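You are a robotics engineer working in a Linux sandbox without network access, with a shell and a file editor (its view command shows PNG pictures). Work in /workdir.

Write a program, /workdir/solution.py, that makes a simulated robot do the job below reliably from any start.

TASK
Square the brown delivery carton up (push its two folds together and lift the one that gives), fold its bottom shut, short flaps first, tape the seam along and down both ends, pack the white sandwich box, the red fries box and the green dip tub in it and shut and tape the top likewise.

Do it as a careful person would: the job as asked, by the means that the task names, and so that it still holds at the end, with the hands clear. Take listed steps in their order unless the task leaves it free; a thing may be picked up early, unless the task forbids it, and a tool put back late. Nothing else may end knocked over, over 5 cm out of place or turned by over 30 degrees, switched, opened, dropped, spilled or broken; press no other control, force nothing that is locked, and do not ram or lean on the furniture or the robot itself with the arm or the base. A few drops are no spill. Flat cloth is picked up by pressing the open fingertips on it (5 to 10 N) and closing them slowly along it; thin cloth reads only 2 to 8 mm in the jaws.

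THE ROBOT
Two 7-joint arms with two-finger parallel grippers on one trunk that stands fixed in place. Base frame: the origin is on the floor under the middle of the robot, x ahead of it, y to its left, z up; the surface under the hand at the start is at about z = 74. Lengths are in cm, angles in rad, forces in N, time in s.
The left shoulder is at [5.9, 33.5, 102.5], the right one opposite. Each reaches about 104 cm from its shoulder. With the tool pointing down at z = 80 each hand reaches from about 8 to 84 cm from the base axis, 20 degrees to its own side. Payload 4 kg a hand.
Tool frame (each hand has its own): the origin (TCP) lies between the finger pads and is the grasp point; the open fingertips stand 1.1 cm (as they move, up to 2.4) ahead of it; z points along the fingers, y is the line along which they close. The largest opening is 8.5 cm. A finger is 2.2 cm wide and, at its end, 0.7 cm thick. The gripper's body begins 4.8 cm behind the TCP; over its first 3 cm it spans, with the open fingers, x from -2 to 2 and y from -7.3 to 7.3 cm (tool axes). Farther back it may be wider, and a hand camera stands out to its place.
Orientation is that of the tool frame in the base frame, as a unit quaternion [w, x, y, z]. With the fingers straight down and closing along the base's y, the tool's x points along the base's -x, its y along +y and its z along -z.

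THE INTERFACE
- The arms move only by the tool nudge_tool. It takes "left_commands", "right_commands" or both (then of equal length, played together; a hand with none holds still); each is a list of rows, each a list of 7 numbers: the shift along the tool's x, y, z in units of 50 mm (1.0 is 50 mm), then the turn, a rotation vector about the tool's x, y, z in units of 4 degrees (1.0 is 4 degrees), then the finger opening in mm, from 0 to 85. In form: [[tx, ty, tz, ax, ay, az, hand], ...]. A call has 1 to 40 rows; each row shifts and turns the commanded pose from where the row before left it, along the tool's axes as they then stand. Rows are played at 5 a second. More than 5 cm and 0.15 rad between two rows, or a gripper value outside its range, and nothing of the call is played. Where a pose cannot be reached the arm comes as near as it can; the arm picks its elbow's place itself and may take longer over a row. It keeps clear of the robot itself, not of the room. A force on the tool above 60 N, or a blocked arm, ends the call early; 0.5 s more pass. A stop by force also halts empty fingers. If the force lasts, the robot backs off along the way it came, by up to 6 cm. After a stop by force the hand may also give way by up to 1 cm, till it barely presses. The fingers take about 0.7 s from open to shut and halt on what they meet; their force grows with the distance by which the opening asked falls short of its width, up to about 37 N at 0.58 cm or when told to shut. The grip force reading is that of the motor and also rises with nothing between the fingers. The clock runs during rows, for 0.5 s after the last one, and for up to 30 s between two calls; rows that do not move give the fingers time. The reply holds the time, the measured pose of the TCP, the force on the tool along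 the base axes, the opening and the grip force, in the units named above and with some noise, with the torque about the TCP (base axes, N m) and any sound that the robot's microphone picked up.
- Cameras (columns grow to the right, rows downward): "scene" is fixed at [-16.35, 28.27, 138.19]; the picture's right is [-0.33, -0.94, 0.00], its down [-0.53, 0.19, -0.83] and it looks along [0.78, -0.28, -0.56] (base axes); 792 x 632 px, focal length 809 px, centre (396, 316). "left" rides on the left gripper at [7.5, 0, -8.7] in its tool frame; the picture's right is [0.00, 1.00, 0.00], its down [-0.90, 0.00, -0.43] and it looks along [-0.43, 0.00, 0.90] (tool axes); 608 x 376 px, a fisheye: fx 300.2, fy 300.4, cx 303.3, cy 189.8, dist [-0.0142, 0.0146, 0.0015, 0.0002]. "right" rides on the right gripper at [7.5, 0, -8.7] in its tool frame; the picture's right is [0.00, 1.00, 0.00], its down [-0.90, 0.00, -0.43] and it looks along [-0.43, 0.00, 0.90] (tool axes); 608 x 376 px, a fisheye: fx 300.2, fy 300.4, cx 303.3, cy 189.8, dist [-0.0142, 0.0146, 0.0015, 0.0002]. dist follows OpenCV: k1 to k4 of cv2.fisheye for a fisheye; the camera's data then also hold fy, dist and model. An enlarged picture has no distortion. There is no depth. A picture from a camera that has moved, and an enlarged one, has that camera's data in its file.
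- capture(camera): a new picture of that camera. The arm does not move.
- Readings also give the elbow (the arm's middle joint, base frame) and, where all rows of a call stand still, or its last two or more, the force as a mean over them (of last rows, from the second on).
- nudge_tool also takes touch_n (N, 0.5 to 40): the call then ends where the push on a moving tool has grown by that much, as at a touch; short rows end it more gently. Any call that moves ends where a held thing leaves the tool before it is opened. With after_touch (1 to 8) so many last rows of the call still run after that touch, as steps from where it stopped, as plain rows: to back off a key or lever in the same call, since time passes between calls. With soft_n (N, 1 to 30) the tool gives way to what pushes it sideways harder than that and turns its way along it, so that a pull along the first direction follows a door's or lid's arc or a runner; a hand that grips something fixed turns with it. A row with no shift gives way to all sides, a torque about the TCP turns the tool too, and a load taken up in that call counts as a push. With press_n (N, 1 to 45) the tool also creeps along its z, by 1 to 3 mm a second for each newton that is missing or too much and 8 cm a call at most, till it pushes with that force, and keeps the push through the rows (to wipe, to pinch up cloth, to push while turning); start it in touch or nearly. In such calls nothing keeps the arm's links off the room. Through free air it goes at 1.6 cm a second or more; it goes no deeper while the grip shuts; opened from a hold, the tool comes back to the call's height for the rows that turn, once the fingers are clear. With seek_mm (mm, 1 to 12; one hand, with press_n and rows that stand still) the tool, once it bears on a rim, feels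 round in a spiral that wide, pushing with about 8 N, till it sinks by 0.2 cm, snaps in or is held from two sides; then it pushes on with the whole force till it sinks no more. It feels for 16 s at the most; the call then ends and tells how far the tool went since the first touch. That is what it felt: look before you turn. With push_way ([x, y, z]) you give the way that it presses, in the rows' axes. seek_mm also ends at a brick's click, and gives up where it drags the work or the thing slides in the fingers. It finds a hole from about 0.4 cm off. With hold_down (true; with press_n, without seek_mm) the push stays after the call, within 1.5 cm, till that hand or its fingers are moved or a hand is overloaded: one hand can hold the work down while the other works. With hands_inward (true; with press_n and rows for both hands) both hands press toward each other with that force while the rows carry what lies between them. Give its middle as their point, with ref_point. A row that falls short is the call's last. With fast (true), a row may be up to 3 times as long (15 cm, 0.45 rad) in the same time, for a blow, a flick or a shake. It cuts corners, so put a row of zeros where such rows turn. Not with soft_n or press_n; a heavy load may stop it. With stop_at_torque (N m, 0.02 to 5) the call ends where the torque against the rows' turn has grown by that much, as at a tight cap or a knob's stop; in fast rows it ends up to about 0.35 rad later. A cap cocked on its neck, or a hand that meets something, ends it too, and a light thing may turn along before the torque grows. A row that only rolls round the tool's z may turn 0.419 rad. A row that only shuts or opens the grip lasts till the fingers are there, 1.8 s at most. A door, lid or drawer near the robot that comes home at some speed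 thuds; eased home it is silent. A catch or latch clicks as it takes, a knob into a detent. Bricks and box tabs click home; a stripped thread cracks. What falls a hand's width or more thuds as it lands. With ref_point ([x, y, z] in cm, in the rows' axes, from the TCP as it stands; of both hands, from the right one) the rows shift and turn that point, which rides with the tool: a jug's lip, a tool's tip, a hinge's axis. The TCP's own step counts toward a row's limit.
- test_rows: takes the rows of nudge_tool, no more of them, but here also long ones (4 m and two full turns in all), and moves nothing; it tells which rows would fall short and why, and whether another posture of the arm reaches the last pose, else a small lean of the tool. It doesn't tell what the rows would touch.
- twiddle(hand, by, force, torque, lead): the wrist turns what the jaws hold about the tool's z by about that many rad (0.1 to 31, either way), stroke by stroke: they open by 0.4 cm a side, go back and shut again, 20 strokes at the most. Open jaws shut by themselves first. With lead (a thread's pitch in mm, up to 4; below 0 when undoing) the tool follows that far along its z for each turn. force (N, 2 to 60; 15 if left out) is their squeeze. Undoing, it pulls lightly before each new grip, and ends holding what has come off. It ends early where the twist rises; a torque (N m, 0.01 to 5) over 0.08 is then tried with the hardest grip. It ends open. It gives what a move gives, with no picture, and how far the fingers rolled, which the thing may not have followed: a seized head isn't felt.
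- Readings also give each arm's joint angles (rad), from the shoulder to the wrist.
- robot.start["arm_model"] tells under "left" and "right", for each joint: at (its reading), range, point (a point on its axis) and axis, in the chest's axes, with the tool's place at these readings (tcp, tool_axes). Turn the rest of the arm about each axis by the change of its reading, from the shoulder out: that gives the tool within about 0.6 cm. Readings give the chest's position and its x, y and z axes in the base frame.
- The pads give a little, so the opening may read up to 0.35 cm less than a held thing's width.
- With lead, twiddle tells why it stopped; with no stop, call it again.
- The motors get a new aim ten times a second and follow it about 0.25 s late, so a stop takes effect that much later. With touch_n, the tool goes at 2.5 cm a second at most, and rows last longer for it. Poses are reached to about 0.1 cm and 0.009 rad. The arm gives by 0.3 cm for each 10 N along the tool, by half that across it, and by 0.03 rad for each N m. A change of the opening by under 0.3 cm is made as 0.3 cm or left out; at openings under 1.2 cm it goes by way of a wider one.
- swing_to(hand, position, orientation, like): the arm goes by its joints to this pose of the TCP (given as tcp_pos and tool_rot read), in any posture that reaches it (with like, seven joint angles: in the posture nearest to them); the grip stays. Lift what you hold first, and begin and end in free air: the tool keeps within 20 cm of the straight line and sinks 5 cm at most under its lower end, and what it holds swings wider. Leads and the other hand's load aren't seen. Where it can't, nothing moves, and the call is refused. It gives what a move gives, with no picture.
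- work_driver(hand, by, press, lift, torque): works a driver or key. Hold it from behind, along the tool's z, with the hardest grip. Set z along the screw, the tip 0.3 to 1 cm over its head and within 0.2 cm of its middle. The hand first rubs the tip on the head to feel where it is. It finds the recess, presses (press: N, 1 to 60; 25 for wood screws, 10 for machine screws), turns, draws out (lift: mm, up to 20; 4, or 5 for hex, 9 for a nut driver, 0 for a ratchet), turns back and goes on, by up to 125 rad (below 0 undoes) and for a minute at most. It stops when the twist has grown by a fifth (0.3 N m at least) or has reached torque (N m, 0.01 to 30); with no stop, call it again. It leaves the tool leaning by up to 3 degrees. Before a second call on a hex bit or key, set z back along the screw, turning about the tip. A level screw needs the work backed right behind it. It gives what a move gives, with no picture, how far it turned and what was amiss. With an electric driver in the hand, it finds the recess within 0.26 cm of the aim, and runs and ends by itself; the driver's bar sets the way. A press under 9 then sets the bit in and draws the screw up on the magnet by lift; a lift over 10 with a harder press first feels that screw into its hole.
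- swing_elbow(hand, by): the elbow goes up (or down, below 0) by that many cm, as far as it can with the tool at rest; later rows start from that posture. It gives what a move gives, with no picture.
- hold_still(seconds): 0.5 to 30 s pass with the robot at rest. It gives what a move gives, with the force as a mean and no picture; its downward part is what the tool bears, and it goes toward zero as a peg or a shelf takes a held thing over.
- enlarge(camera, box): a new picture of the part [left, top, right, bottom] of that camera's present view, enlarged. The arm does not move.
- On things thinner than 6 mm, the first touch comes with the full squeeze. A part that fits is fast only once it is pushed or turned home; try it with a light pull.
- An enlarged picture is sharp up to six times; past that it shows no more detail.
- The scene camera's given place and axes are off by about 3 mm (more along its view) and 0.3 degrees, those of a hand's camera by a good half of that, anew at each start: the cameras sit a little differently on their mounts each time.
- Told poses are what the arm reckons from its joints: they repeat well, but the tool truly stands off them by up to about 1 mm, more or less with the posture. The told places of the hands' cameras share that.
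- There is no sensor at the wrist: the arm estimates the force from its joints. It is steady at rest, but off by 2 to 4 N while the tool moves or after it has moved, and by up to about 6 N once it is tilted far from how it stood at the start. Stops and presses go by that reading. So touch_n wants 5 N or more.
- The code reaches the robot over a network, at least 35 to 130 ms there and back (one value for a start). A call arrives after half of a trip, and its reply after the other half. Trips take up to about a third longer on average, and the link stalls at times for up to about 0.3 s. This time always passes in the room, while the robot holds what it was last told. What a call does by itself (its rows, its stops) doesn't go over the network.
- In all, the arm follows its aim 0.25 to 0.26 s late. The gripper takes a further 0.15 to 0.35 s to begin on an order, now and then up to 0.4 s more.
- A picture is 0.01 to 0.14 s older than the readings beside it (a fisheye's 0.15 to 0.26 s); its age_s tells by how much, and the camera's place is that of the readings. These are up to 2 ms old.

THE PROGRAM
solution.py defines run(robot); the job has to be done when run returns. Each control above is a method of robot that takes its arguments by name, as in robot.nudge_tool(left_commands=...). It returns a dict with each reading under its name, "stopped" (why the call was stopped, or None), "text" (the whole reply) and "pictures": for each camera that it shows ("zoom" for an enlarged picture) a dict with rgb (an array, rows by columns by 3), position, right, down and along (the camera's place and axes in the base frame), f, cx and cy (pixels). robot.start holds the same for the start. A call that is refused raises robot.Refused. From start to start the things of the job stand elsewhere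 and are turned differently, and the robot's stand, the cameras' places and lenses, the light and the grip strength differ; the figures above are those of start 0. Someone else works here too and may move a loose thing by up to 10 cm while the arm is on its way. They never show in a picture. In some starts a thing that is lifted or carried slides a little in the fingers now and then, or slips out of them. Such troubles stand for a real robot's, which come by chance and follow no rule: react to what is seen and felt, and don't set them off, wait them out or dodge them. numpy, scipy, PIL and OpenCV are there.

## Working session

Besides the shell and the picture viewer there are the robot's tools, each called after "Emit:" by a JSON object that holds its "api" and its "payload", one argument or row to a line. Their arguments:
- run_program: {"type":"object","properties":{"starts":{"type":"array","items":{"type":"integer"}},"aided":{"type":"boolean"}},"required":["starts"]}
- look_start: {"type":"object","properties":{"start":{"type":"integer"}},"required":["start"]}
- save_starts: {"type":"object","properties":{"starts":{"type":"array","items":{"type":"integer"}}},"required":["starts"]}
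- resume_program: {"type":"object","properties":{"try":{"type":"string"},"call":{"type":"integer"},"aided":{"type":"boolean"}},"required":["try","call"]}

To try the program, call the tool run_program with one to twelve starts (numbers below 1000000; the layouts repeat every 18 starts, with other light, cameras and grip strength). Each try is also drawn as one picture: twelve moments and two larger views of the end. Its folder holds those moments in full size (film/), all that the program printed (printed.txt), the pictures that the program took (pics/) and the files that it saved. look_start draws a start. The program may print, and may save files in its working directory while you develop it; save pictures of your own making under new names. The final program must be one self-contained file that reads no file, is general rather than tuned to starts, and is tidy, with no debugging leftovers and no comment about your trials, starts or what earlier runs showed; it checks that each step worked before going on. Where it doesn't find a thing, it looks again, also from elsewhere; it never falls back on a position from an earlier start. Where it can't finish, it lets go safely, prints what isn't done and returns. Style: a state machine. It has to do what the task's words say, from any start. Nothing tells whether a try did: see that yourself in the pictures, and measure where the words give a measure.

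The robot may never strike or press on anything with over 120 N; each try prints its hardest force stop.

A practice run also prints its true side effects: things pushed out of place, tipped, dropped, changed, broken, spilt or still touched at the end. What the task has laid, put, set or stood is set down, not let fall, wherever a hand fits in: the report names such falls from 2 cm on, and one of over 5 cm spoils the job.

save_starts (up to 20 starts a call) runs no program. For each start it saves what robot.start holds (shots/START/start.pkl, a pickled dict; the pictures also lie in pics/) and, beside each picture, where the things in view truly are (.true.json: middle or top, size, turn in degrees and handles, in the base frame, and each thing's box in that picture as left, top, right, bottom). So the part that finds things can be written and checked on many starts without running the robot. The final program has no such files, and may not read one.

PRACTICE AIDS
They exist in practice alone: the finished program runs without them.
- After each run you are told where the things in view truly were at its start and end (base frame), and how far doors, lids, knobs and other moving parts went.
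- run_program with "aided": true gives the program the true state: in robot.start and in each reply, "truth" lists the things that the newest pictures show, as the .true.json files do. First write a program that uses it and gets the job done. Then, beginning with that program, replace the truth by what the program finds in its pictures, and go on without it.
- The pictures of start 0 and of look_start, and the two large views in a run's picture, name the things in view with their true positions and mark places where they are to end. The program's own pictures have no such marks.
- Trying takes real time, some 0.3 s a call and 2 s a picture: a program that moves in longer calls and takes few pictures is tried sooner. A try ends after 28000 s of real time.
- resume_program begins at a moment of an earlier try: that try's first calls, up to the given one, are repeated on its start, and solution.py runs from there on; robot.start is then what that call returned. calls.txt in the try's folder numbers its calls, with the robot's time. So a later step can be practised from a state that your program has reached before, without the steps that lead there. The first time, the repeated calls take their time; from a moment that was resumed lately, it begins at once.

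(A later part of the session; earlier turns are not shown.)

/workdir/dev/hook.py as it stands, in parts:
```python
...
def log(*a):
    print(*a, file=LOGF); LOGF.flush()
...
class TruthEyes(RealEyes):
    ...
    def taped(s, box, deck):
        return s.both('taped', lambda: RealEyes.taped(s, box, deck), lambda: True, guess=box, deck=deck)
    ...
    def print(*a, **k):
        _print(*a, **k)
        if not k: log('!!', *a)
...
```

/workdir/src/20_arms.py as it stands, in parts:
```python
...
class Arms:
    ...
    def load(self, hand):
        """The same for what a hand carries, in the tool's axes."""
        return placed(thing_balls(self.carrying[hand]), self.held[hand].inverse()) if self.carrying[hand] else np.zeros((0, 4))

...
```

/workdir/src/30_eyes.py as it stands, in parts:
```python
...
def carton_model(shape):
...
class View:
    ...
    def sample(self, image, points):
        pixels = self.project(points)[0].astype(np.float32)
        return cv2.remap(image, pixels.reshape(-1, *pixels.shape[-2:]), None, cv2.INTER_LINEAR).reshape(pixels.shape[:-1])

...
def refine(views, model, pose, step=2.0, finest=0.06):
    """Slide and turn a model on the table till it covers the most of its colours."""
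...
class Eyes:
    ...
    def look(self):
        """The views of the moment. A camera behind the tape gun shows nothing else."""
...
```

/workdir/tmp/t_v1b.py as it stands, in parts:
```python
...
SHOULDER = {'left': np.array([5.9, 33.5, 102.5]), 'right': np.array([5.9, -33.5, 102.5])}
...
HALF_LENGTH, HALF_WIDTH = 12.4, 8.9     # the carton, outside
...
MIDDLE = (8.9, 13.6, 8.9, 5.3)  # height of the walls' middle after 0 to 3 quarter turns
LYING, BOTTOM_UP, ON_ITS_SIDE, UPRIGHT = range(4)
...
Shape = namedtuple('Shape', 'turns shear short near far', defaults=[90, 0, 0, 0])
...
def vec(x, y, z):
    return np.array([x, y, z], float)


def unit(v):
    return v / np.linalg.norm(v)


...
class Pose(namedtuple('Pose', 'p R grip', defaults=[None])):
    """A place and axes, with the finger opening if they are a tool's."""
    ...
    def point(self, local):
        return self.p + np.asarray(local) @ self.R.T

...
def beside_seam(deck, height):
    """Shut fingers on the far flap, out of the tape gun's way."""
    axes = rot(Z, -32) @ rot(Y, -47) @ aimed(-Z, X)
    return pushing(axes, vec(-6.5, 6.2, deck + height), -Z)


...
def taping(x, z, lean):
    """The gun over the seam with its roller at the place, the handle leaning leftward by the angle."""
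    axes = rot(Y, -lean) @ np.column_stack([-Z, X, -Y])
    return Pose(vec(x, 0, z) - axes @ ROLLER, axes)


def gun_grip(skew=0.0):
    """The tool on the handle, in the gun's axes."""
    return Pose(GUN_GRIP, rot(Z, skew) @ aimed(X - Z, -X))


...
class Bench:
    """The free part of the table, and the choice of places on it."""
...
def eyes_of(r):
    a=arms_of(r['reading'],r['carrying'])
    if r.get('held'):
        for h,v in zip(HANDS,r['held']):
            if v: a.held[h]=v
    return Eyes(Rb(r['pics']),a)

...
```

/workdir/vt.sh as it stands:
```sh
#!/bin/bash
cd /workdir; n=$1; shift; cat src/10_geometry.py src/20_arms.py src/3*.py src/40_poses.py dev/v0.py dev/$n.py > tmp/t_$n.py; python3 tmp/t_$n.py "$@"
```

View /workdir/tmp/m.png

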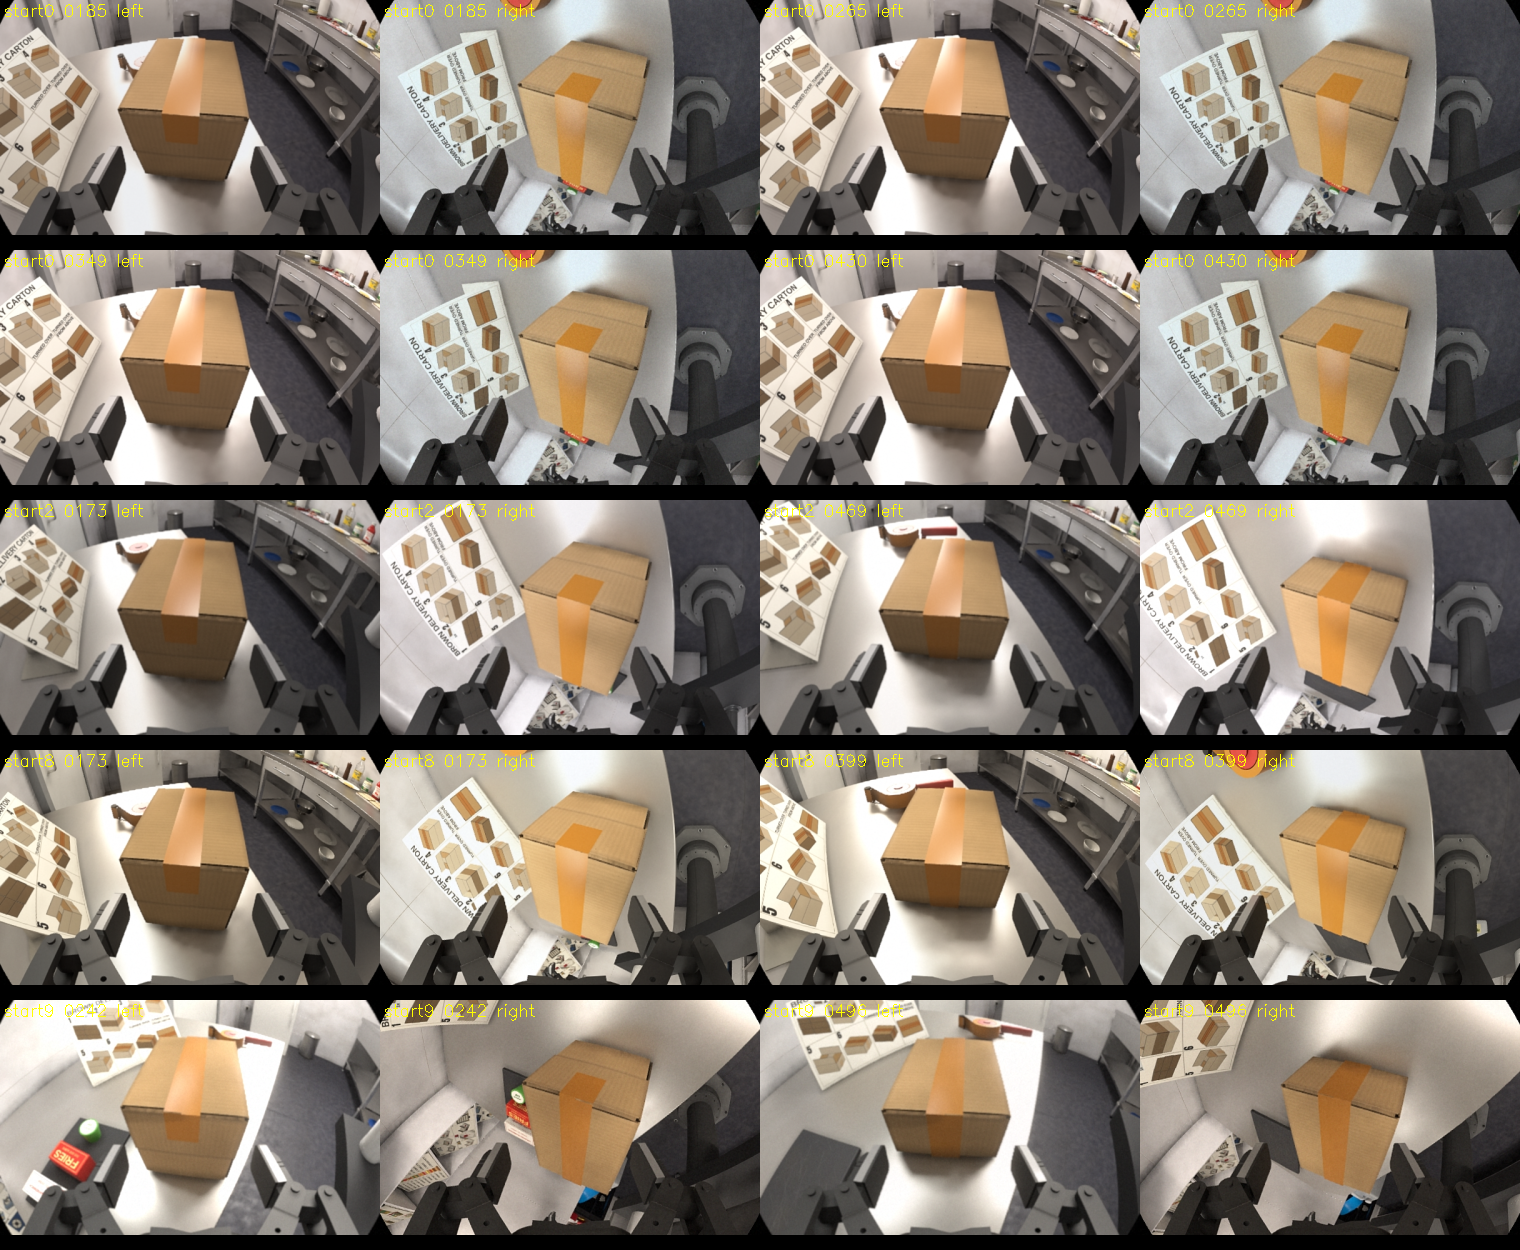

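```bash
cd /workdir && cat > dev/v13.py <<'P'
for f in sys.argv[1:]:
    r=load(f); e=eyes_of(r); vs=e.look(); deck=r['deck']
    sh=Shape(BOTTOM_UP if deck>15 else UPRIGHT,90,90,90,90); box=refine(vs,carton_model(sh),r['guess'],2,.1)[0]
    stations = [(-HALF_LENGTH, -3), (-HALF_LENGTH, -1.5), *((x, 0) for x in range(-10, 11, 4)), (HALF_LENGTH, -1.5), (HALF_LENGTH, -3)]
    points = np.array([[vec(x, y, deck + z) for y in (-1.2, 1.2, -4.5, 4.5)] for x, z in stations]); best=np.zeros(len(stations))
    for view, side in zip(vs[1:], (-1, 1)):
        image = np.log(cv2.GaussianBlur(view.rgb.astype(np.float32), (0, 0), 2) + 6)
        c=view.sample(image[...,0]-image[...,1],box.point(points)); d=c[:,:2].mean(1)-c[:,2:].mean(1)
        best=np.maximum(best,d*(side * points[:, 0, 0] > -HALF_LENGTH))
    print(f[5:-10],e.taped(box,deck),(100*best).round().astype(int))
P
./vt.sh v13 runs/024_start{5,10,12}/look*taped.pkl runs/028_start*/look*taped.pkl
```

```text
024_start5/look_0161 True [17 18 19 19 18 18 15 12 20 19]
024_start5/look_0382 False [ 0  0 19 19 19 18 17 15 19 19]
024_start10/look_0178 False [ 0 19 20 18 18 18 15 12 20 19]
024_start10/look_0411 False [18 19 15  0  0  0  0  0 20 20]
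024_start12/look_0180 False [ 0  0 18 18 19 20 21 15 18 17]
024_start12/look_0413 False [ 0  1 18 18 18 20 20 19 18 17]
028_start0/look_0185 False [18 18 18 18 17 17 12  6 21 20]
028_start0/look_0265 False [18 18 18 18 18 17 13  6 20 20]
028_start0/look_0349 False [18 18 18 18 18 17 12  6 21 20]
028_start0/look_0430 False [18 18 19 18 18 16 13  6 21 20]
028_start11/look_0182 True [19 19 20 18 18 18 16 11 20 20]
028_start13/look_0179 True [19 20  3  8  9 10 10 13  3  3]
028_start14/look_0223 True [18 18 18 17 18 18 19 19 21 21]
028_start14/look_0535 True [17 17 18 17 18 18 19 20 20 20]
028_start15/look_0185 True [19 19 16 17 17 18 19 20 20 20]
028_start15/look_0476 True [19 18 17 17 18 18 19 19 21 20]
028_start16/look_0256 True [18 18 20 20 19 19 17 12 20 20]
028_start2/look_0173 True [18 18 19 19 19 19 17 12 20 19]
028_start2/look_0469 True [18 19 20 19 19 19 19 15 20 20]
028_start3/look_0236 True [19 19 18 18 18 18 14  9 20 19]
028_start6/look_0174 True [24 24 19 18 18 18 15  9 20 19]
028_start8/look_0173 True [18 18 17 17 17 17 13  9 19 19]
028_start8/look_0399 True [18 18 18 18 18 18 17 12 19 19]
028_start9/look_0242 True [19 19 19 17 17 18 19 20 21 21]
028_start9/look_0496 True [19 18 19 18 18 19 20 20 21 21]
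```

```bash
cd /workdir && for s in 3 6 9 14 16; do echo == $s; grep -n -B16 "roller does not meet" runs/028_start$s/log.txt | grep -v "^--" | awk 'NR%17==1||NR%17==2||NR%17==3||NR%17==16||NR%17==0' | sed -E 's/ q\([^)]*\)//; s/ p\([^)]*\)//; s/ M\([^)]*\)//; s/=>.* d\(/ d(/; s/ e\([^)]*\)//' | cut -c1-170 | head -12; done
```

```text
== 3
124-[141] 323s tape:324 |l F(-1 1 20) w8.52/10  d(-0.2 -0.0) 0 t90 in(-3.7 1.8 4.6)
125-[142] 326s tape:326 |r F(1 -2 -2) ROL(14.85 -0.06 -5.16) w2.20/22  d(-0.2 0.0) 0 t90 in(-3.8 1.7 4.6)
126-[143] 327s land:351<tape:327 |r F(1 -3 -2) ROL(14.57 -0.01 -5.10) w2.20/21  d(-0.2 0.0) 0 t90 in(-3.7 1.8 4.6)
139-[156] 342s land:351<tape:327 |r F(9 -1 -1) ROL(12.81 0.16 -5.52) w2.31/22
140:!! tape: the roller does not meet the carton
482-   SLIDE tape gun (-6.0 1.8 3.1) -> (-6.1 1.8 2.2)
483-[531] 1030s land:351<roll:367 |r F(0 -2 1) ROL(-0.03 0.22 0.64) w2.20/22 ['hardest press of base, trunk or arm so far: 39 N']  d(1.5 3.2) -15 t90 in(-6.0 1.8 2.2)
484-[532] 1031s land:351<roll:367 |r F(-0 -1 5) ROL(-0.03 0.22 0.62) w2.20/22 ['hardest press of base, trunk or arm so far: 39 N']
497-[544] 1046s land:351<roll:367 |r F(-0 -3 0) ROL(-0.05 -0.03 -2.76) w2.20/22 ['hardest press of base, trunk or arm so far: 39 N']  d(1.5 3.2) -15 t90 in(-6.1 1.7 1.7)
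498:!! tape: the roller does not meet the carton
547-   SLIDE tape gun (-5.9 2.3 1.3) -> (-6.1 1.7 1.2)
548-[590] 1118s land:351<roll:367 |r F(-1 -1 -1) ROL(6.17 -0.05 -1.39) w2.20/22 ['hardest press of base, trunk or arm so far: 39 N']
== 6
382-[440] 860s tape:324 |l F(-8 -4 21) w8.19/11  d(0.3 0.1) 0 t90 in(-6.6 1.8 1.3)
383-[441] 864s tape:326 |r F(2 0 -5) ROL(14.76 0.02 -5.18) w2.21/35  d(0.3 0.0) 0 t90 in(-6.5 1.8 1.3)
384-[442] 865s land:351<tape:327 |r F(4 -0 -4) ROL(14.46 -0.04 -5.23) w2.21/35  d(0.3 0.0) 0 t90 in(-6.4 1.7 1.3)
397-[455] 880s land:351<tape:327 |r F(5 1 -4) ROL(11.46 -0.27 -5.23) w2.21/35
398:!! tape: the roller does not meet the carton
409-   SLIDE tape gun (-6.4 1.8 1.0) -> (-6.5 1.7 1.3)
410-[466] 901s tape:326 |r F(1 1 -4) ROL(14.86 0.06 -5.38) w2.21/35  d(0.6 0.1) 0 t90 in(-6.4 1.8 1.3)
411-[467] 903s land:351<tape:327 |r F(4 -0 -4) ROL(14.54 0.13 -5.38) w2.21/34  d(0.6 0.1) 0 t90 in(-6.5 1.8 1.3)
424-[480] 918s land:351<tape:327 |r F(6 -1 -6) ROL(11.77 -0.24 -5.48) w2.21/35  d(0.6 0.1) 0 t90 in(-6.5 1.8 1.3)
425:!! tape: the roller does not meet the carton
435-[490] 937s tape:324 |l F(-7 -3 22) w8.24/11  d(0.3 0.1) -0 t90 in(-6.5 1.7 1.4)
436-[491] 940s tape:326 |r F(2 1 -6) ROL(14.87 0.07 -5.17) w2.21/35  d(0.3 0.1) -0 t90 in(-6.5 1.8 1.3)
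== 9
100-[117] 262s tape:324 |l F(0 2 21) w8.40/9  d(-0.1 0.0) 1 t90 in(-4.2 1.8 4.3)
101-[118] 265s tape:326 |r F(-1 -1 -5) ROL(14.81 -0.05 -5.17) w2.21/36  d(-0.1 0.0) 1 t90 in(-4.2 1.8 4.4)
102-[119] 266s land:351<tape:327 |r F(-0 2 -5) ROL(14.50 -0.09 -5.12) w2.21/36  d(-0.1 0.0) 1 t90 in(-4.2 1.7 4.4)
115-[132] 281s land:351<tape:327 |r F(10 1 -4) ROL(13.32 -0.04 -5.64) w2.24/36
116:!! tape: the roller does not meet the carton
128-[145] 304s tape:324 |l F(-1 1 24) w8.43/10  d(0.4 0.1) -1 t90 in(-4.2 1.8 4.4)
129-[146] 306s tape:326 |r F(-2 1 -3) ROL(14.72 -0.03 -5.10) w2.21/36
130-[147] 308s land:351<tape:327 |r F(-2 1 -4) ROL(14.49 -0.06 -5.11) w2.21/36
143-[160] 322s land:351<tape:327 |r F(10 2 -3) ROL(13.59 0.06 -5.76) w2.32/36  d(0.4 0.1) -1 t90 in(-4.2 2.0 4.3)
144:!! tape: the roller does not meet the carton
== 14
112-[129] 297s tape:324 |l F(-1 -2 22) w8.32/9  d(-0.4 0.1) -0 t90 in(-4.2 1.7 4.3)
113-[130] 299s tape:326 |r F(0 -1 -4) ROL(14.81 -0.03 -5.18) w2.21/40  d(-0.4 0.2) -0 t90 in(-4.2 1.8 4.2)
114-[131] 300s land:351<tape:327 |r F(0 -1 -4) ROL(14.51 -0.03 -5.16) w2.21/39  d(-0.4 0.2) -0 t90 in(-4.2 1.8 4.3)
127-[144] 317s land:351<tape:327 |r F(11 -0 -2) ROL(13.14 0.06 -5.65) w2.25/40  d(-0.4 0.2) -0 t90 in(-4.2 1.9 4.3)
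128:!! tape: the roller does not meet the carton
== 16
114-[133] 293s tape:324 |l F(-1 -2 22) w8.28/9  d(-0.1 0.1) -0 t90 in(-4.4 1.7 4.5)
115-[134] 296s tape:326 |r F(-0 -1 -6) ROL(14.88 -0.08 -5.16) w2.20/37  d(-0.1 0.1) -0 t90 in(-4.4 1.7 4.6)
116-[135] 297s land:351<tape:327 |r F(-0 -0 -5) ROL(14.51 -0.04 -5.09) w2.20/37
129-[148] 313s land:351<tape:327 |r F(10 -1 -4) ROL(13.43 0.05 -5.62) w2.24/37  d(-0.1 0.1) -0 t90 in(-4.3 1.9 4.6)
130:!! tape: the roller does not meet the carton
144-[161] 338s tape:324 |l F(-3 0 23) w8.24/10  d(-0.3 -0.1) -1 t90 in(-5.2 1.8 5.5)
145-[162] 341s tape:326 |r F(1 -0 -5) ROL(14.87 -0.05 -5.16) w2.20/37  d(-0.3 -0.1) -1 t90 in(-5.2 1.8 5.6)
146-[163] 342s land:351<tape:327 |r F(0 -1 -6) ROL(14.50 -0.04 -5.10) w2.20/37  d(-0.3 -0.1) -1 t90 in(-5.2 1.8 5.5)
159-[176] 358s land:351<tape:327 |r F(11 0 -4) ROL(13.50 0.24 -5.65) w2.32/36  d(-0.3 -0.1) -1 t90 in(-5.2 2.1 5.5)
160:!! tape: the roller does not meet the carton
```

```bash
cd /workdir && cat > rl.sh <<'E'
#!/bin/bash
# rl.sh RUN_startN fromCall toCall : compact log by call numbers
awk -v a=$2 -v b=$3 '/^\[/{n=substr($1,2)+0} n>=a&&n<=b' runs/$1/log.txt | sed -E "${Q:+s/XXXX//;#}s/ q\([^)]*\)//g; s/ like\([^)]*\)//; s/close_in:[0-9]*<//; s/ e\(-?0\.[01] -?0\.[01] -?0\.[01]\)//g; s/ w8\.5[0-9]\/0//g; s/ p\([^)]*\)( e\([^)]*\))?( F[^)]*\) ROL)/\1\2/; s/ M\([^)]*\)//; s/'hardest press[^']*'//; s/ \[\]//; s/heard: //; s/ t90//; s/hand out of reach, approached as far as the arm can/OOR/; ${F:+s/XXXX//;#}s/=>.* d\(/ d(/" | cut -c1-${W:-200}
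E
chmod +x rl.sh; ./rl.sh 028_start9 117 133; ./rl.sh 028_start9 172 186; echo; ./rl.sh 028_start8 108 122
```

```text
[117] 262s tape:324 |l p(-5.1 0.1 20.3) e(0.4 0.1 -0.3) F(0 2 21) w8.40/9  d(-0.1 0.0) 1 in(-4.2 1.8 4.3)
[118] 265s tape:326 |r e(-2.4 -0.0 -9.5) F(-1 -1 -5) ROL(14.81 -0.05 -5.17) w2.21/36  d(-0.1 0.0) 1 in(-4.2 1.8 4.4)
[119] 266s land:351<tape:327 |r e(-0.3 -0.1 0.1) F(-0 2 -5) ROL(14.50 -0.09 -5.12) w2.21/36  d(-0.1 0.0) 1 in(-4.2 1.7 4.4)
[120] 267s land:351<tape:327 |r e(-0.3 -0.1 0.0) F(-2 1 -5) ROL(14.22 -0.08 -5.17) w2.21/36  d(-0.1 0.0) 1 in(-4.3 1.8 4.4)
[121] 268s land:351<tape:327 |r e(-0.2 -0.1 0.1) F(-1 1 -5) ROL(14.01 -0.09 -5.12) w2.21/36  d(-0.1 0.0) 1 in(-4.2 1.8 4.4)
[122] 269s land:351<tape:327 |r e(-0.2 -0.1 0.1) F(-1 2 -4) ROL(13.76 -0.07 -5.11) w2.21/36
[123] 270s land:351<tape:327 |r F(2 -0 -4) ROL(13.76 -0.15 -5.27) w2.21/36
[124] 272s land:351<tape:327 |r F(2 -0 -3) ROL(13.77 -0.14 -5.30) w2.21/36  d(-0.1 0.0) 1 in(-4.3 1.7 4.4)
[125] 273s land:351<tape:327 |r e(0.1 -0.1 0.2) F(3 1 -4) ROL(13.68 -0.13 -5.33) w2.21/36  d(-0.1 0.0) 1 in(-4.2 1.8 4.4)
[126] 274s land:351<tape:327 |r e(0.2 -0.2 0.1) F(5 0 -4) ROL(13.70 -0.15 -5.48) w2.21/36  d(-0.1 0.0) 1 in(-4.2 1.8 4.3)
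[127] 275s land:351<tape:327 |r e(0.3 -0.2 0.2) F(7 1 -3) ROL(13.65 -0.19 -5.48) w2.21/36  d(-0.1 0.0) 1 in(-4.2 1.8 4.4)
[128] 276s land:351<tape:327 |r e(0.4 -0.2 0.2) F(7 0 -4) ROL(13.62 -0.14 -5.56) w2.21/36  d(-0.1 0.0) 1 in(-4.3 1.8 4.4)
[129] 277s land:351<tape:327 |r e(0.5 -0.2 0.3) F(9 1 -4) ROL(13.56 -0.12 -5.50) w2.21/36  d(-0.1 0.0) 1 in(-4.2 1.8 4.4)
[130] 278s land:351<tape:327 |r e(0.6 -0.2 0.3) F(9 1 -4) ROL(13.49 -0.05 -5.58) w2.24/36  d(-0.1 0.0) 1 in(-4.2 1.9 4.4)
[131] 280s land:351<tape:327 |r e(0.7 -0.3 0.3) F(9 1 -3) ROL(13.38 -0.10 -5.60) w2.24/36  d(-0.1 0.1) 1 in(-4.2 1.9 4.4)
[132] 281s land:351<tape:327 |r e(0.8 -0.3 0.4) F(10 1 -4) ROL(13.32 -0.04 -5.64) w2.24/36
!! tape: the roller does not meet the carton
[133] 283s back_off:78<recover:34 |l p(-5.4 0.3 21.2) e(-0.2 0.2 0.9) F(-2 3 6) w8.71/2  d(-1.7 0.2) 1 in(-4.2 1.9 4.4)
[172] 342s tape:322 |l p(-5.6 -0.1 27.6) e(-0.3 -0.2 -5.0) F(-1 2 -0) w8.01/0  d(0.4 -0.1) -1 in(-4.2 1.7 4.4)
[173] 344s tape:323 |l p(-5.3 -0.1 21.3) e(0.2 -0.1 -6.3) F(1 4 8) w8.12/1  d(0.4 -0.1) -1 in(-4.2 1.7 4.4)
[174] 347s tape:324 |l p(-5.2 0.0 20.3) e(0.3 0.0 -0.3) F(-2 0 26) w8.43/12  d(0.3 -0.0) -1 in(-4.3 1.7 4.4)
[175] 349s tape:326 |r e(-2.3 0.3 -9.3) F(-2 1 -4) ROL(14.89 0.01 -5.23) w2.21/36  d(0.4 0.0) -1 in(-4.2 1.8 4.4)
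[176] 350s land:351<tape:327 |r e(-0.3 -0.0 0.1) F(-1 2 -4) ROL(14.57 0.03 -5.10) w2.21/36  d(0.4 0.0) -1 in(-4.3 1.7 4.4)
[177] 352s land:351<tape:327 |r e(-0.2 -0.0 0.1) F(-1 -0 -3) ROL(14.31 0.02 -5.13) w2.21/35  d(0.4 0.0) -1 in(-4.3 1.7 4.3)
[178] 353s land:351<tape:327 |r F(1 1 -4) ROL(14.28 -0.00 -5.26) w2.21/36  d(0.4 0.0) -1 in(-4.3 1.8 4.4)
[179] 354s land:351<tape:327 |r F(2 1 -5) ROL(14.27 -0.05 -5.32) w2.21/36
[180] 355s land:351<tape:327 |r F(3 1 -4) ROL(14.27 0.02 -5.42) w2.21/36
[181] 356s land:351<tape:327 |r e(0.2 -0.2 0.1) F(4 1 -3) ROL(14.19 -0.08 -5.52) w2.21/36  d(0.4 0.0) -1 in(-4.2 1.8 4.4)
[182] 357s land:351<tape:327 |r e(0.4 -0.2 0.2) F(6 -0 -4) ROL(14.21 -0.06 -5.54) w2.21/36  d(0.4 0.0) -1 in(-4.3 1.8 4.3)
[183] 358s land:351<tape:327 |r e(0.5 -0.2 0.2) F(7 0 -3) ROL(14.18 -0.06 -5.56) w2.21/36  d(0.4 0.0) -1 in(-4.3 1.8 4.4)
[184] 360s land:351<tape:327 |r e(0.6 -0.2 0.2) F(7 -0 -5) ROL(14.16 0.01 -5.68) w2.21/36  d(0.4 0.1) -1 in(-4.2 1.8 4.4)
[185] 361s land:351<tape:327 |r e(0.7 -0.2 0.2) F(8 0 -4) ROL(14.09 0.05 -5.71) w2.21/36  d(0.4 0.1) -1 in(-4.3 1.8 4.3)
[186] 362s land:351<tape:327 |r e(0.8 -0.2 0.2) F(9 1 -2) ROL(14.00 0.04 -5.74) w2.24/35  d(0.4 0.1) -1 in(-4.2 1.9 4.3)

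[108] 257s find_carton:107 |l p(-5.4 0.0 32.6) F(-3 -0 -1) w7.99/0
   see carton  (62.7 -18.1) -67 err(-0.1 -0.1) -0.1 (0.97 0.73 40835.40) 1.6s
[111] 260s tape:322 |l p(-5.6 0.1 27.5) e(-0.3 0.0 -5.1) F(-2 -1 -1) w7.99/0  d(0.1 0.1) 0 in(-3.8 1.7 4.3)
[112] 262s tape:323 |l p(-5.4 0.1 21.5) e(0.1 0.1 -6.1) F(-2 -2 10) w8.16/3  d(0.1 0.1) 0 in(-3.7 1.7 4.4)
[113] 265s tape:324 |l p(-5.3 0.2 20.3) e(0.2 0.2 -0.3) F(-3 -2 22) w8.25/9  d(0.1 0.3) 0 in(-3.7 1.7 4.3)
[114] 268s tape:326 |r e(-2.3 -0.3 -9.3) F(-0 2 -1) ROL(14.79 -0.01 -5.14) w2.20/40  d(0.1 0.3) 0 in(-3.7 1.8 4.3)
[115] 269s land:351<tape:327 |r e(-0.3 -0.0 0.1) F(-0 2 -1) ROL(14.56 0.01 -5.15) w2.20/40  d(0.1 0.3) 0 in(-3.7 1.7 4.2)
[116] 270s land:351<tape:327 |r e(-0.3 0.0 0.1) F(0 1 -1) ROL(14.29 0.02 -5.16) w2.20/39  d(0.1 0.3) 0 in(-3.7 1.7 4.3)
[117] 271s land:351<tape:327 |r e(-0.3 -0.0 0.1) F(0 1 -1) ROL(14.03 -0.02 -5.11) w2.20/40
[118] 272s land:351<tape:327 |r e(-0.2 -0.0 0.1) F(0 2 -1) ROL(13.82 -0.00 -5.08) w2.20/40  d(0.1 0.2) 0 in(-3.7 1.7 4.3)
[119] 274s land:351<tape:327 |r F(3 2 -1) ROL(13.78 0.02 -5.25) w2.20/40  d(0.1 0.3) 0 in(-3.7 1.7 4.2)
[120] 275s land:351<tape:327 |r e(0.0 -0.1 0.2) F(4 2 -1) ROL(13.78 -0.02 -5.22) w2.20/40  d(0.1 0.3) 0 in(-3.7 1.8 4.3)
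[121] 276s land:351<tape:327 |r e(0.1 -0.1 0.2) F(4 2 -1) ROL(13.68 -0.10 -5.30) w2.20/40 ['rip']
[122] 278s roll:362<tape:327 |r e(0.2 -0.2 2.6) F(4 0 -2) ROL(13.61 -0.18 -2.94) w2.20/40 ['rip']
```

```bash
cd /workdir && grep -n '^!!\|SLIDE' runs/028_start{2,3,6}/log.txt | cut -c6-110 | awk '!/SLIDE/ || ++n<=14'; for s in 2 3 6; do echo == $s; grep -B7 -A4 -m1 "tape: the right arm does not" runs/028_start$s/log.txt | sed -E "s/ like\([^)]*\)//; s/=>.* d\(/ d(/; s/close_in:[0-9]*<//; s/hand out of reach, approached as far as the arm can/OOR/; s/ e\([^)]*\)//g; s/ ROL.* w/ w/" | cut -c1-330; done
```

```text
028_start2/log.txt:342:!! tape: the right arm does not get there
028_start2/log.txt:347:!! back_off: the right arm does not get there
028_start2/log.txt:356:!! tape: it found no way there; nothing moved
028_start2/log.txt:434:!! The carton is packed and taped.
028_start3/log.txt:16:!! survey: it found no way there; nothing moved
028_start3/log.txt:140:!! tape: the roller does not meet the carton
028_start3/log.txt:168:   SLIDE tape gun (-3.7 1.7 4.6) -> (-3.8 2.2 4.4)
028_start3/log.txt:171:   SLIDE tape gun (-3.8 2.2 4.4) -> (-3.9 1.8 4.6)
028_start3/log.txt:202:   SLIDE tape gun (-3.9 1.8 4.6) -> (-4.2 1.4 4.4)
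028_start3/log.txt:207:   SLIDE tape gun (-4.2 1.4 4.4) -> (-4.0 1.7 4.5)
028_start3/log.txt:303:!! pack: the dip tub does not stay in one place
028_start3/log.txt:429:   SLIDE tape gun (-3.3 1.8 4.7) -> (-3.6 1.8 4.4)
028_start3/log.txt:431:!! tape: the right arm does not get there
028_start3/log.txt:435:   SLIDE tape gun (-3.6 1.8 4.4) -> (-3.8 1.7 4.0)
028_start3/log.txt:439:   SLIDE tape gun (-3.8 1.7 4.0) -> (-5.3 1.5 1.7)
028_start3/log.txt:441:   SLIDE tape gun (-5.3 1.5 1.7) -> (-6.0 1.8 1.6)
028_start3/log.txt:452:   SLIDE tape gun (-6.0 1.8 1.6) -> (-5.8 1.8 3.1)
028_start3/log.txt:463:   SLIDE tape gun (-5.8 1.8 3.1) -> (-5.8 2.3 3.0)
028_start3/log.txt:466:   SLIDE tape gun (-5.8 2.3 3.0) -> (-6.0 1.8 3.1)
028_start3/log.txt:482:   SLIDE tape gun (-6.0 1.8 3.1) -> (-6.1 1.8 2.2)
028_start3/log.txt:495:   SLIDE tape gun (-6.1 1.8 2.2) -> (-6.1 1.7 1.8)
028_start3/log.txt:498:!! tape: the roller does not meet the carton
028_start3/log.txt:524:   SLIDE tape gun (-6.1 1.7 1.8) -> (-6.0 2.3 1.7)
028_start3/log.txt:563:!! tape: the roller does not meet the carton
028_start3/log.txt:594:!! tape: the roller does not meet the carton
028_start3/log.txt:599:!! Not done: taping its top
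028_start6/log.txt:249:!! pack: the dip tub does not stay in one place
028_start6/log.txt:363:!! tape: the right arm does not get there
028_start6/log.txt:398:!! tape: the roller does not meet the carton
028_start6/log.txt:425:!! tape: the roller does not meet the carton
028_start6/log.txt:451:!! tape: the roller does not meet the carton
028_start6/log.txt:456:!! Not done: taping its top
== 2
[382] 763s roll:362<tape:333 |r p(-5.0 0.1 31.3) F(1 -3 12) w2.20/41 q(0.3 0.4 -0.4 1.7 1.2 0.5 -0.9) ['heard: rip, rip']  d(0.4 -0.1) -0 t90 in(-3.9 1.7 3.8)
[383] 766s roll:362<tape:333 |r p(-9.4 0.1 31.0) F(2 -1 8) w2.20/41 q(0.5 0.5 -0.3 1.6 1.2 0.7 -1.0) ['heard: rip']
[384] 769s roll:362<tape:333 |r p(-13.6 0.1 30.7) F(2 -1 10) w2.20/41 q(0.6 0.5 -0.3 1.6 1.3 0.8 -1.1) ['heard: rip, rip']
[385] 772s roll:362<tape:333 |r p(-18.0 0.1 30.1) F(3 -0 7) w2.20/41 q(0.7 0.6 -0.3 1.5 1.3 0.9 -1.1) ['heard: rip']  d(0.4 -0.0) -0 t90 in(-3.8 1.8 3.8)
[386] 777s tape:334 |r p(-28.9 0.1 23.9) F(0 -3 -5) would meet the other arm; short by 0.5 cm and 0.017 rad)']  d(0.5 -0.1) -0 t90 in(-3.9 1.7 3.8)
[387] 777s tape:334 |r p(-28.9 0.1 23.9) F(1 -3 -4) would meet the other arm; short by 1.1 cm and 0.052 rad)']
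[388] 778s tape:334 |r p(-28.9 0.1 23.9) F(1 -2 -4) would meet the other arm; short by 1.8 cm and 0.07 rad)']
!! tape: the right arm does not get there
[389] 781s back_off:78<recover:34 |l p(-7.4 6.7 13.0) F(-2 2 3) w1.00/0 q(0.1 1.2 -0.2 0.8 2.4 -1.2 -1.4)  d(0.5 -0.1) -0 t90 in(-3.8 1.7 3.8)
[390] 782s back_off:79<recover:34 |l p(-8.9 7.7 14.1) F(-2 1 0) w1.00/0 q(0.1 1.1 -0.2 0.8 2.4 -1.3 -1.4)  d(0.5 -0.1) -0 t90 in(-3.9 1.7 3.8)
[391] 783s rise:70<back_off:80 |l p(-9.4 6.9 23.2) F(-3 1 0) w1.00/0 q(0.1 1.0 -0.2 0.7 2.4 -1.4 -1.5)
[392] 786s rise:70<back_off:81 |r p(-28.9 0.1 33.7) F(0 -1 -6) w2.20/41 q(1.1 0.8 -0.2 1.1 1.4 1.4 -0.8) ['right OOR: row 5 (row 5: the arm would meet the other arm; short by 2.4 cm and 0.0 rad)', 'heard: snap']  d(0.5 -0.1) -0 t90 in(-3.8 1.7 3.8)
== 3
[481] 934s roll:362<tape:333 |r p(-9.4 0.1 31.1) F(2 -2 13) w2.20/22 q(0.2 0.5 -0.8 1.7 1.4 0.9 -1.2)
[482] 937s roll:362<tape:333 |r p(-13.8 0.1 30.8) F(2 -1 10) w2.20/22 q(0.4 0.6 -0.7 1.6 1.4 1.1 -1.2)  d(0.1 -0.0) 0 t90 in(-3.4 1.8 4.5)
[483] 938s land:351<roll:367 |r p(-13.8 0.1 30.8) F(2 -2 12) w2.20/22 q(0.4 0.6 -0.7 1.6 1.4 1.1 -1.2)  d(0.1 -0.0) 0 t90 in(-3.3 1.8 4.5)
[484] 941s roll:362<tape:333 |r p(-18.0 -0.0 29.9) F(3 -3 8) w2.37/22 q(0.5 0.6 -0.7 1.5 1.4 1.2 -1.2)  d(0.1 -0.0) 0 t90 in(-3.3 2.0 4.4)
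[485] 944s tape:334 |r p(-22.3 0.2 29.8) F(0 -3 -2) would meet the other arm; short by 0.7 cm and 0.017 rad)']  d(0.1 -0.0) 0 t90 in(-3.6 1.8 4.4)
   SLIDE tape gun (-3.3 1.8 4.7) -> (-3.6 1.8 4.4)
[486] 945s tape:334 |r p(-22.2 0.2 29.8) F(0 -3 -2) would meet the other arm; short by 1.8 cm and 0.052 rad)']  d(0.1 -0.0) 0 t90 in(-3.6 1.7 4.4)
!! tape: the right arm does not get there
[487] 948s back_off:78<recover:34 |l p(-7.2 6.9 13.6) F(-1 4 2) w0.96/0 q(0.2 1.2 -0.1 0.7 2.4 -1.3 -1.3)  d(0.1 0.0) 1 t90 in(-3.6 1.7 4.3)
[488] 949s back_off:79<recover:34 |l p(-8.8 7.6 14.2) F(-0 3 -0) w0.96/0 q(0.2 1.2 -0.1 0.7 2.4 -1.4 -1.4)  d(0.1 0.0) 1 t90 in(-3.6 1.7 4.3)
[489] 950s rise:70<back_off:80 |l p(-10.1 6.0 22.8) F(-0 10 -7) w0.92/0 q(0.2 1.0 -0.1 0.7 2.4 -1.5 -1.4)  d(0.1 0.0) 1 t90 in(-3.8 1.7 4.0)
   SLIDE tape gun (-3.6 1.8 4.4) -> (-3.8 1.7 4.0)
== 6
[417] 812s roll:362<tape:333 |r p(-5.3 0.1 33.0) F(5 1 6) w2.21/35 q(-0.2 0.5 -0.9 1.7 1.3 0.7 -0.9) ['heard: rip, rip']  d(0.2 0.1) 0 t90 in(-4.9 1.8 5.3)
[418] 815s roll:362<tape:333 |r p(-9.6 0.0 32.7) F(4 0 4) w2.21/35 q(-0.0 0.5 -0.9 1.7 1.4 0.8 -1.0) ['heard: rip']  d(0.2 0.1) 0 t90 in(-4.9 1.7 5.3)
[419] 818s roll:362<tape:333 |r p(-14.0 0.0 32.3) F(3 1 3) w2.21/34 q(0.1 0.5 -0.9 1.7 1.4 0.9 -1.1) ['heard: rip, rip']  d(0.2 0.1) 0 t90 in(-4.9 1.8 5.2)
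[420] 821s roll:362<tape:333 |r p(-18.5 0.0 31.9) F(3 0 3) w2.21/35 q(0.3 0.6 -0.8 1.7 1.5 1.1 -1.1) ['heard: rip']  d(0.2 0.1) 0 t90 in(-4.9 1.7 5.3)
[421] 824s tape:334 |r p(-24.6 0.1 31.0) F(4 1 -6) would meet the other arm; short by 0.6 cm and 0.017 rad)']  d(0.2 0.1) 0 t90 in(-4.9 1.8 5.3)
[422] 824s tape:334 |r p(-24.6 0.1 31.0) F(4 1 -6) would meet the other arm; short by 1.3 cm and 0.035 rad)']
[423] 825s tape:334 |r p(-24.6 0.1 31.0) F(4 1 -6) would meet the other arm; short by 2.0 cm and 0.052 rad)']
!! tape: the right arm does not get there
[424] 828s back_off:78<recover:34 |l p(-7.3 6.8 12.9) F(1 -2 2) w0.99/0 q(0.3 1.2 -0.0 0.6 2.3 -1.3 -1.5)
[425] 829s back_off:79<recover:34 |l p(-8.9 7.8 14.1) F(-1 -3 0) w0.99/0 q(0.2 1.2 -0.0 0.6 2.3 -1.3 -1.5)
[426] 830s rise:70<back_off:80 |l p(-11.0 5.6 22.9) F(0 7 -6) w0.96/0 q(0.2 1.0 0.0 0.7 2.3 -1.4 -1.5)  d(0.3 0.2) 0 t90 in(-5.1 1.8 4.9)
   SLIDE tape gun (-4.9 1.8 5.3) -> (-5.1 1.8 4.9)
```

```bash
cd /workdir && cat > dev/v15.py <<'P'
def dec(v):
    if not isinstance(v, dict): return v
    if '~P' in v: return Pose(np.array(v['~P'][0]), np.array(v['~P'][1]), v['~P'][2])
    if '~S' in v: return Shape(*v['~S'])
    if '~s' in v: return set(v['~s'])
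    if '~B' in v:
        b = Bench.__new__(Bench); vars(b).update(dec(v['~B'])); return b
    return {k: dec(x) for k, x in v.items()}
for f in sorted(glob.glob('runs/028*/states.json')):
    seen=set()
    for n,st in json.load(open(f)).items():
        j=dec(st['job']); t=j['shape'].turns
        if st['state']!='tape' or t in seen: continue
        seen.add(t); box=j['box']; deck=MIDDLE[t]+5.3; o=''
        lw=(box@beside_seam(deck,-1)).wrist; S=SHOULDER['left']; d=unit((lw-S)*vec(1,1,0))
        for x,z,lean in ((-12,1,28),(-15,0,45),(-14,-5,58)):
            w=(box@taping(x,deck+z,lean)@gun_grip()).wrist-S
            o+=f' |along {w@d:.0f} side {np.cross(w,d)[2]:.0f} up {w[2]:.0f}'
        print(f[9:-12],t,box.p[:2].round(),round(box.yaw),f'Lstretch {np.linalg.norm(lw-S):.0f} up {lw[2]-S[2]:.0f}',o)
P
./vt.sh v15; python3 - <<'P'
import json
L=json.load(open('/workdir/dev/layouts.json'))
names=set(k for l in L.values() for k in l if 'carton ' not in k or 'leaflet' in k); print(names)
P
python3 -c "
from PIL import Image
ims=[Image.open(f'/workdir/shots/{s}/pics/000_scene.png').resize((500,400)) for s in (2,3,13,7,12,16)]
W=Image.new('RGB',(1500,800))
for k,i in enumerate(ims): W.paste(i,(500*(k%3),400*(k//3)))
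W.save('/workdir/tmp/m.png')"
```

```text
start0 1 [ 65. -14.] -63 Lstretch 67 up 13  |along 34 side 25 up 30 |along 25 side 15 up 22 |along 21 side 10 up 10
start11 1 [ 65. -14.] -63 Lstretch 67 up 13  |along 33 side 24 up 30 |along 24 side 14 up 22 |along 21 side 10 up 10
start13 1 [ 63. -17.] -68 Lstretch 68 up 13  |along 34 side 24 up 30 |along 25 side 13 up 22 |along 22 side 9 up 10
start14 1 [ 62. -20.] -71 Lstretch 71 up 13  |along 36 side 23 up 30 |along 28 side 12 up 22 |along 24 side 8 up 10
start14 3 [ 62. -23.] -69 Lstretch 69 up 5  |along 38 side 26 up 21 |along 29 side 16 up 14 |along 25 side 12 up 2
start15 1 [ 66. -14.] -67 Lstretch 70 up 13  |along 34 side 22 up 30 |along 26 side 11 up 22 |along 23 side 7 up 10
start15 3 [ 67. -17.] -65 Lstretch 69 up 5  |along 37 side 25 up 21 |along 28 side 14 up 14 |along 24 side 10 up 2
start16 1 [ 65. -19.] -66 Lstretch 69 up 13  |along 36 side 26 up 30 |along 27 side 15 up 22 |along 24 side 11 up 10
start16 3 [ 64. -16.] -55 Lstretch 61 up 5  |along 34 side 31 up 21 |along 23 side 22 up 14 |along 19 side 19 up 2
start2 1 [65. -7.] -68 Lstretch 68 up 13  |along 31 side 18 up 30 |along 24 side 6 up 22 |along 21 side 2 up 10
start2 3 [ 68. -10.] -64 Lstretch 69 up 5  |along 34 side 22 up 21 |along 26 side 11 up 14 |along 23 side 6 up 2
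start3 1 [ 65. -14.] -65 Lstretch 68 up 13  |along 34 side 24 up 30 |along 25 side 13 up 22 |along 22 side 9 up 10
start3 3 [ 64. -14.] -71 Lstretch 70 up 5  |along 34 side 20 up 21 |along 27 side 8 up 14 |along 24 side 4 up 2
start6 1 [ 65. -14.] -66 Lstretch 68 up 13  |along 33 side 23 up 30 |along 25 side 12 up 22 |along 22 side 8 up 10
start6 3 [ 68. -18.] -65 Lstretch 71 up 5  |along 38 side 25 up 21 |along 29 side 15 up 14 |along 26 side 10 up 2
start7 1 [ 63. -20.] -67 Lstretch 68 up 13  |along 35 side 25 up 30 |along 26 side 15 up 22 |along 23 side 11 up 10
start8 1 [ 63. -18.] -67 Lstretch 68 up 13  |along 34 side 25 up 30 |along 26 side 15 up 22 |along 22 side 11 up 10
start8 3 [ 64. -20.] -67 Lstretch 69 up 5  |along 37 side 25 up 21 |along 28 side 15 up 14 |along 24 side 11 up 2
start9 1 [ 62. -20.] -68 Lstretch 69 up 13  |along 35 side 25 up 30 |along 26 side 15 up 22 |along 23 side 11 up 10
start9 3 [ 62. -23.] -69 Lstretch 69 up 5  |along 37 side 26 up 21 |along 28 side 16 up 14 |along 25 side 12 up 2
{'white sandwich box', 'green dip tub', 'red fries box', 'carton leaflet', 'red tape gun', 'black order board', 'brown delivery carton'}
```

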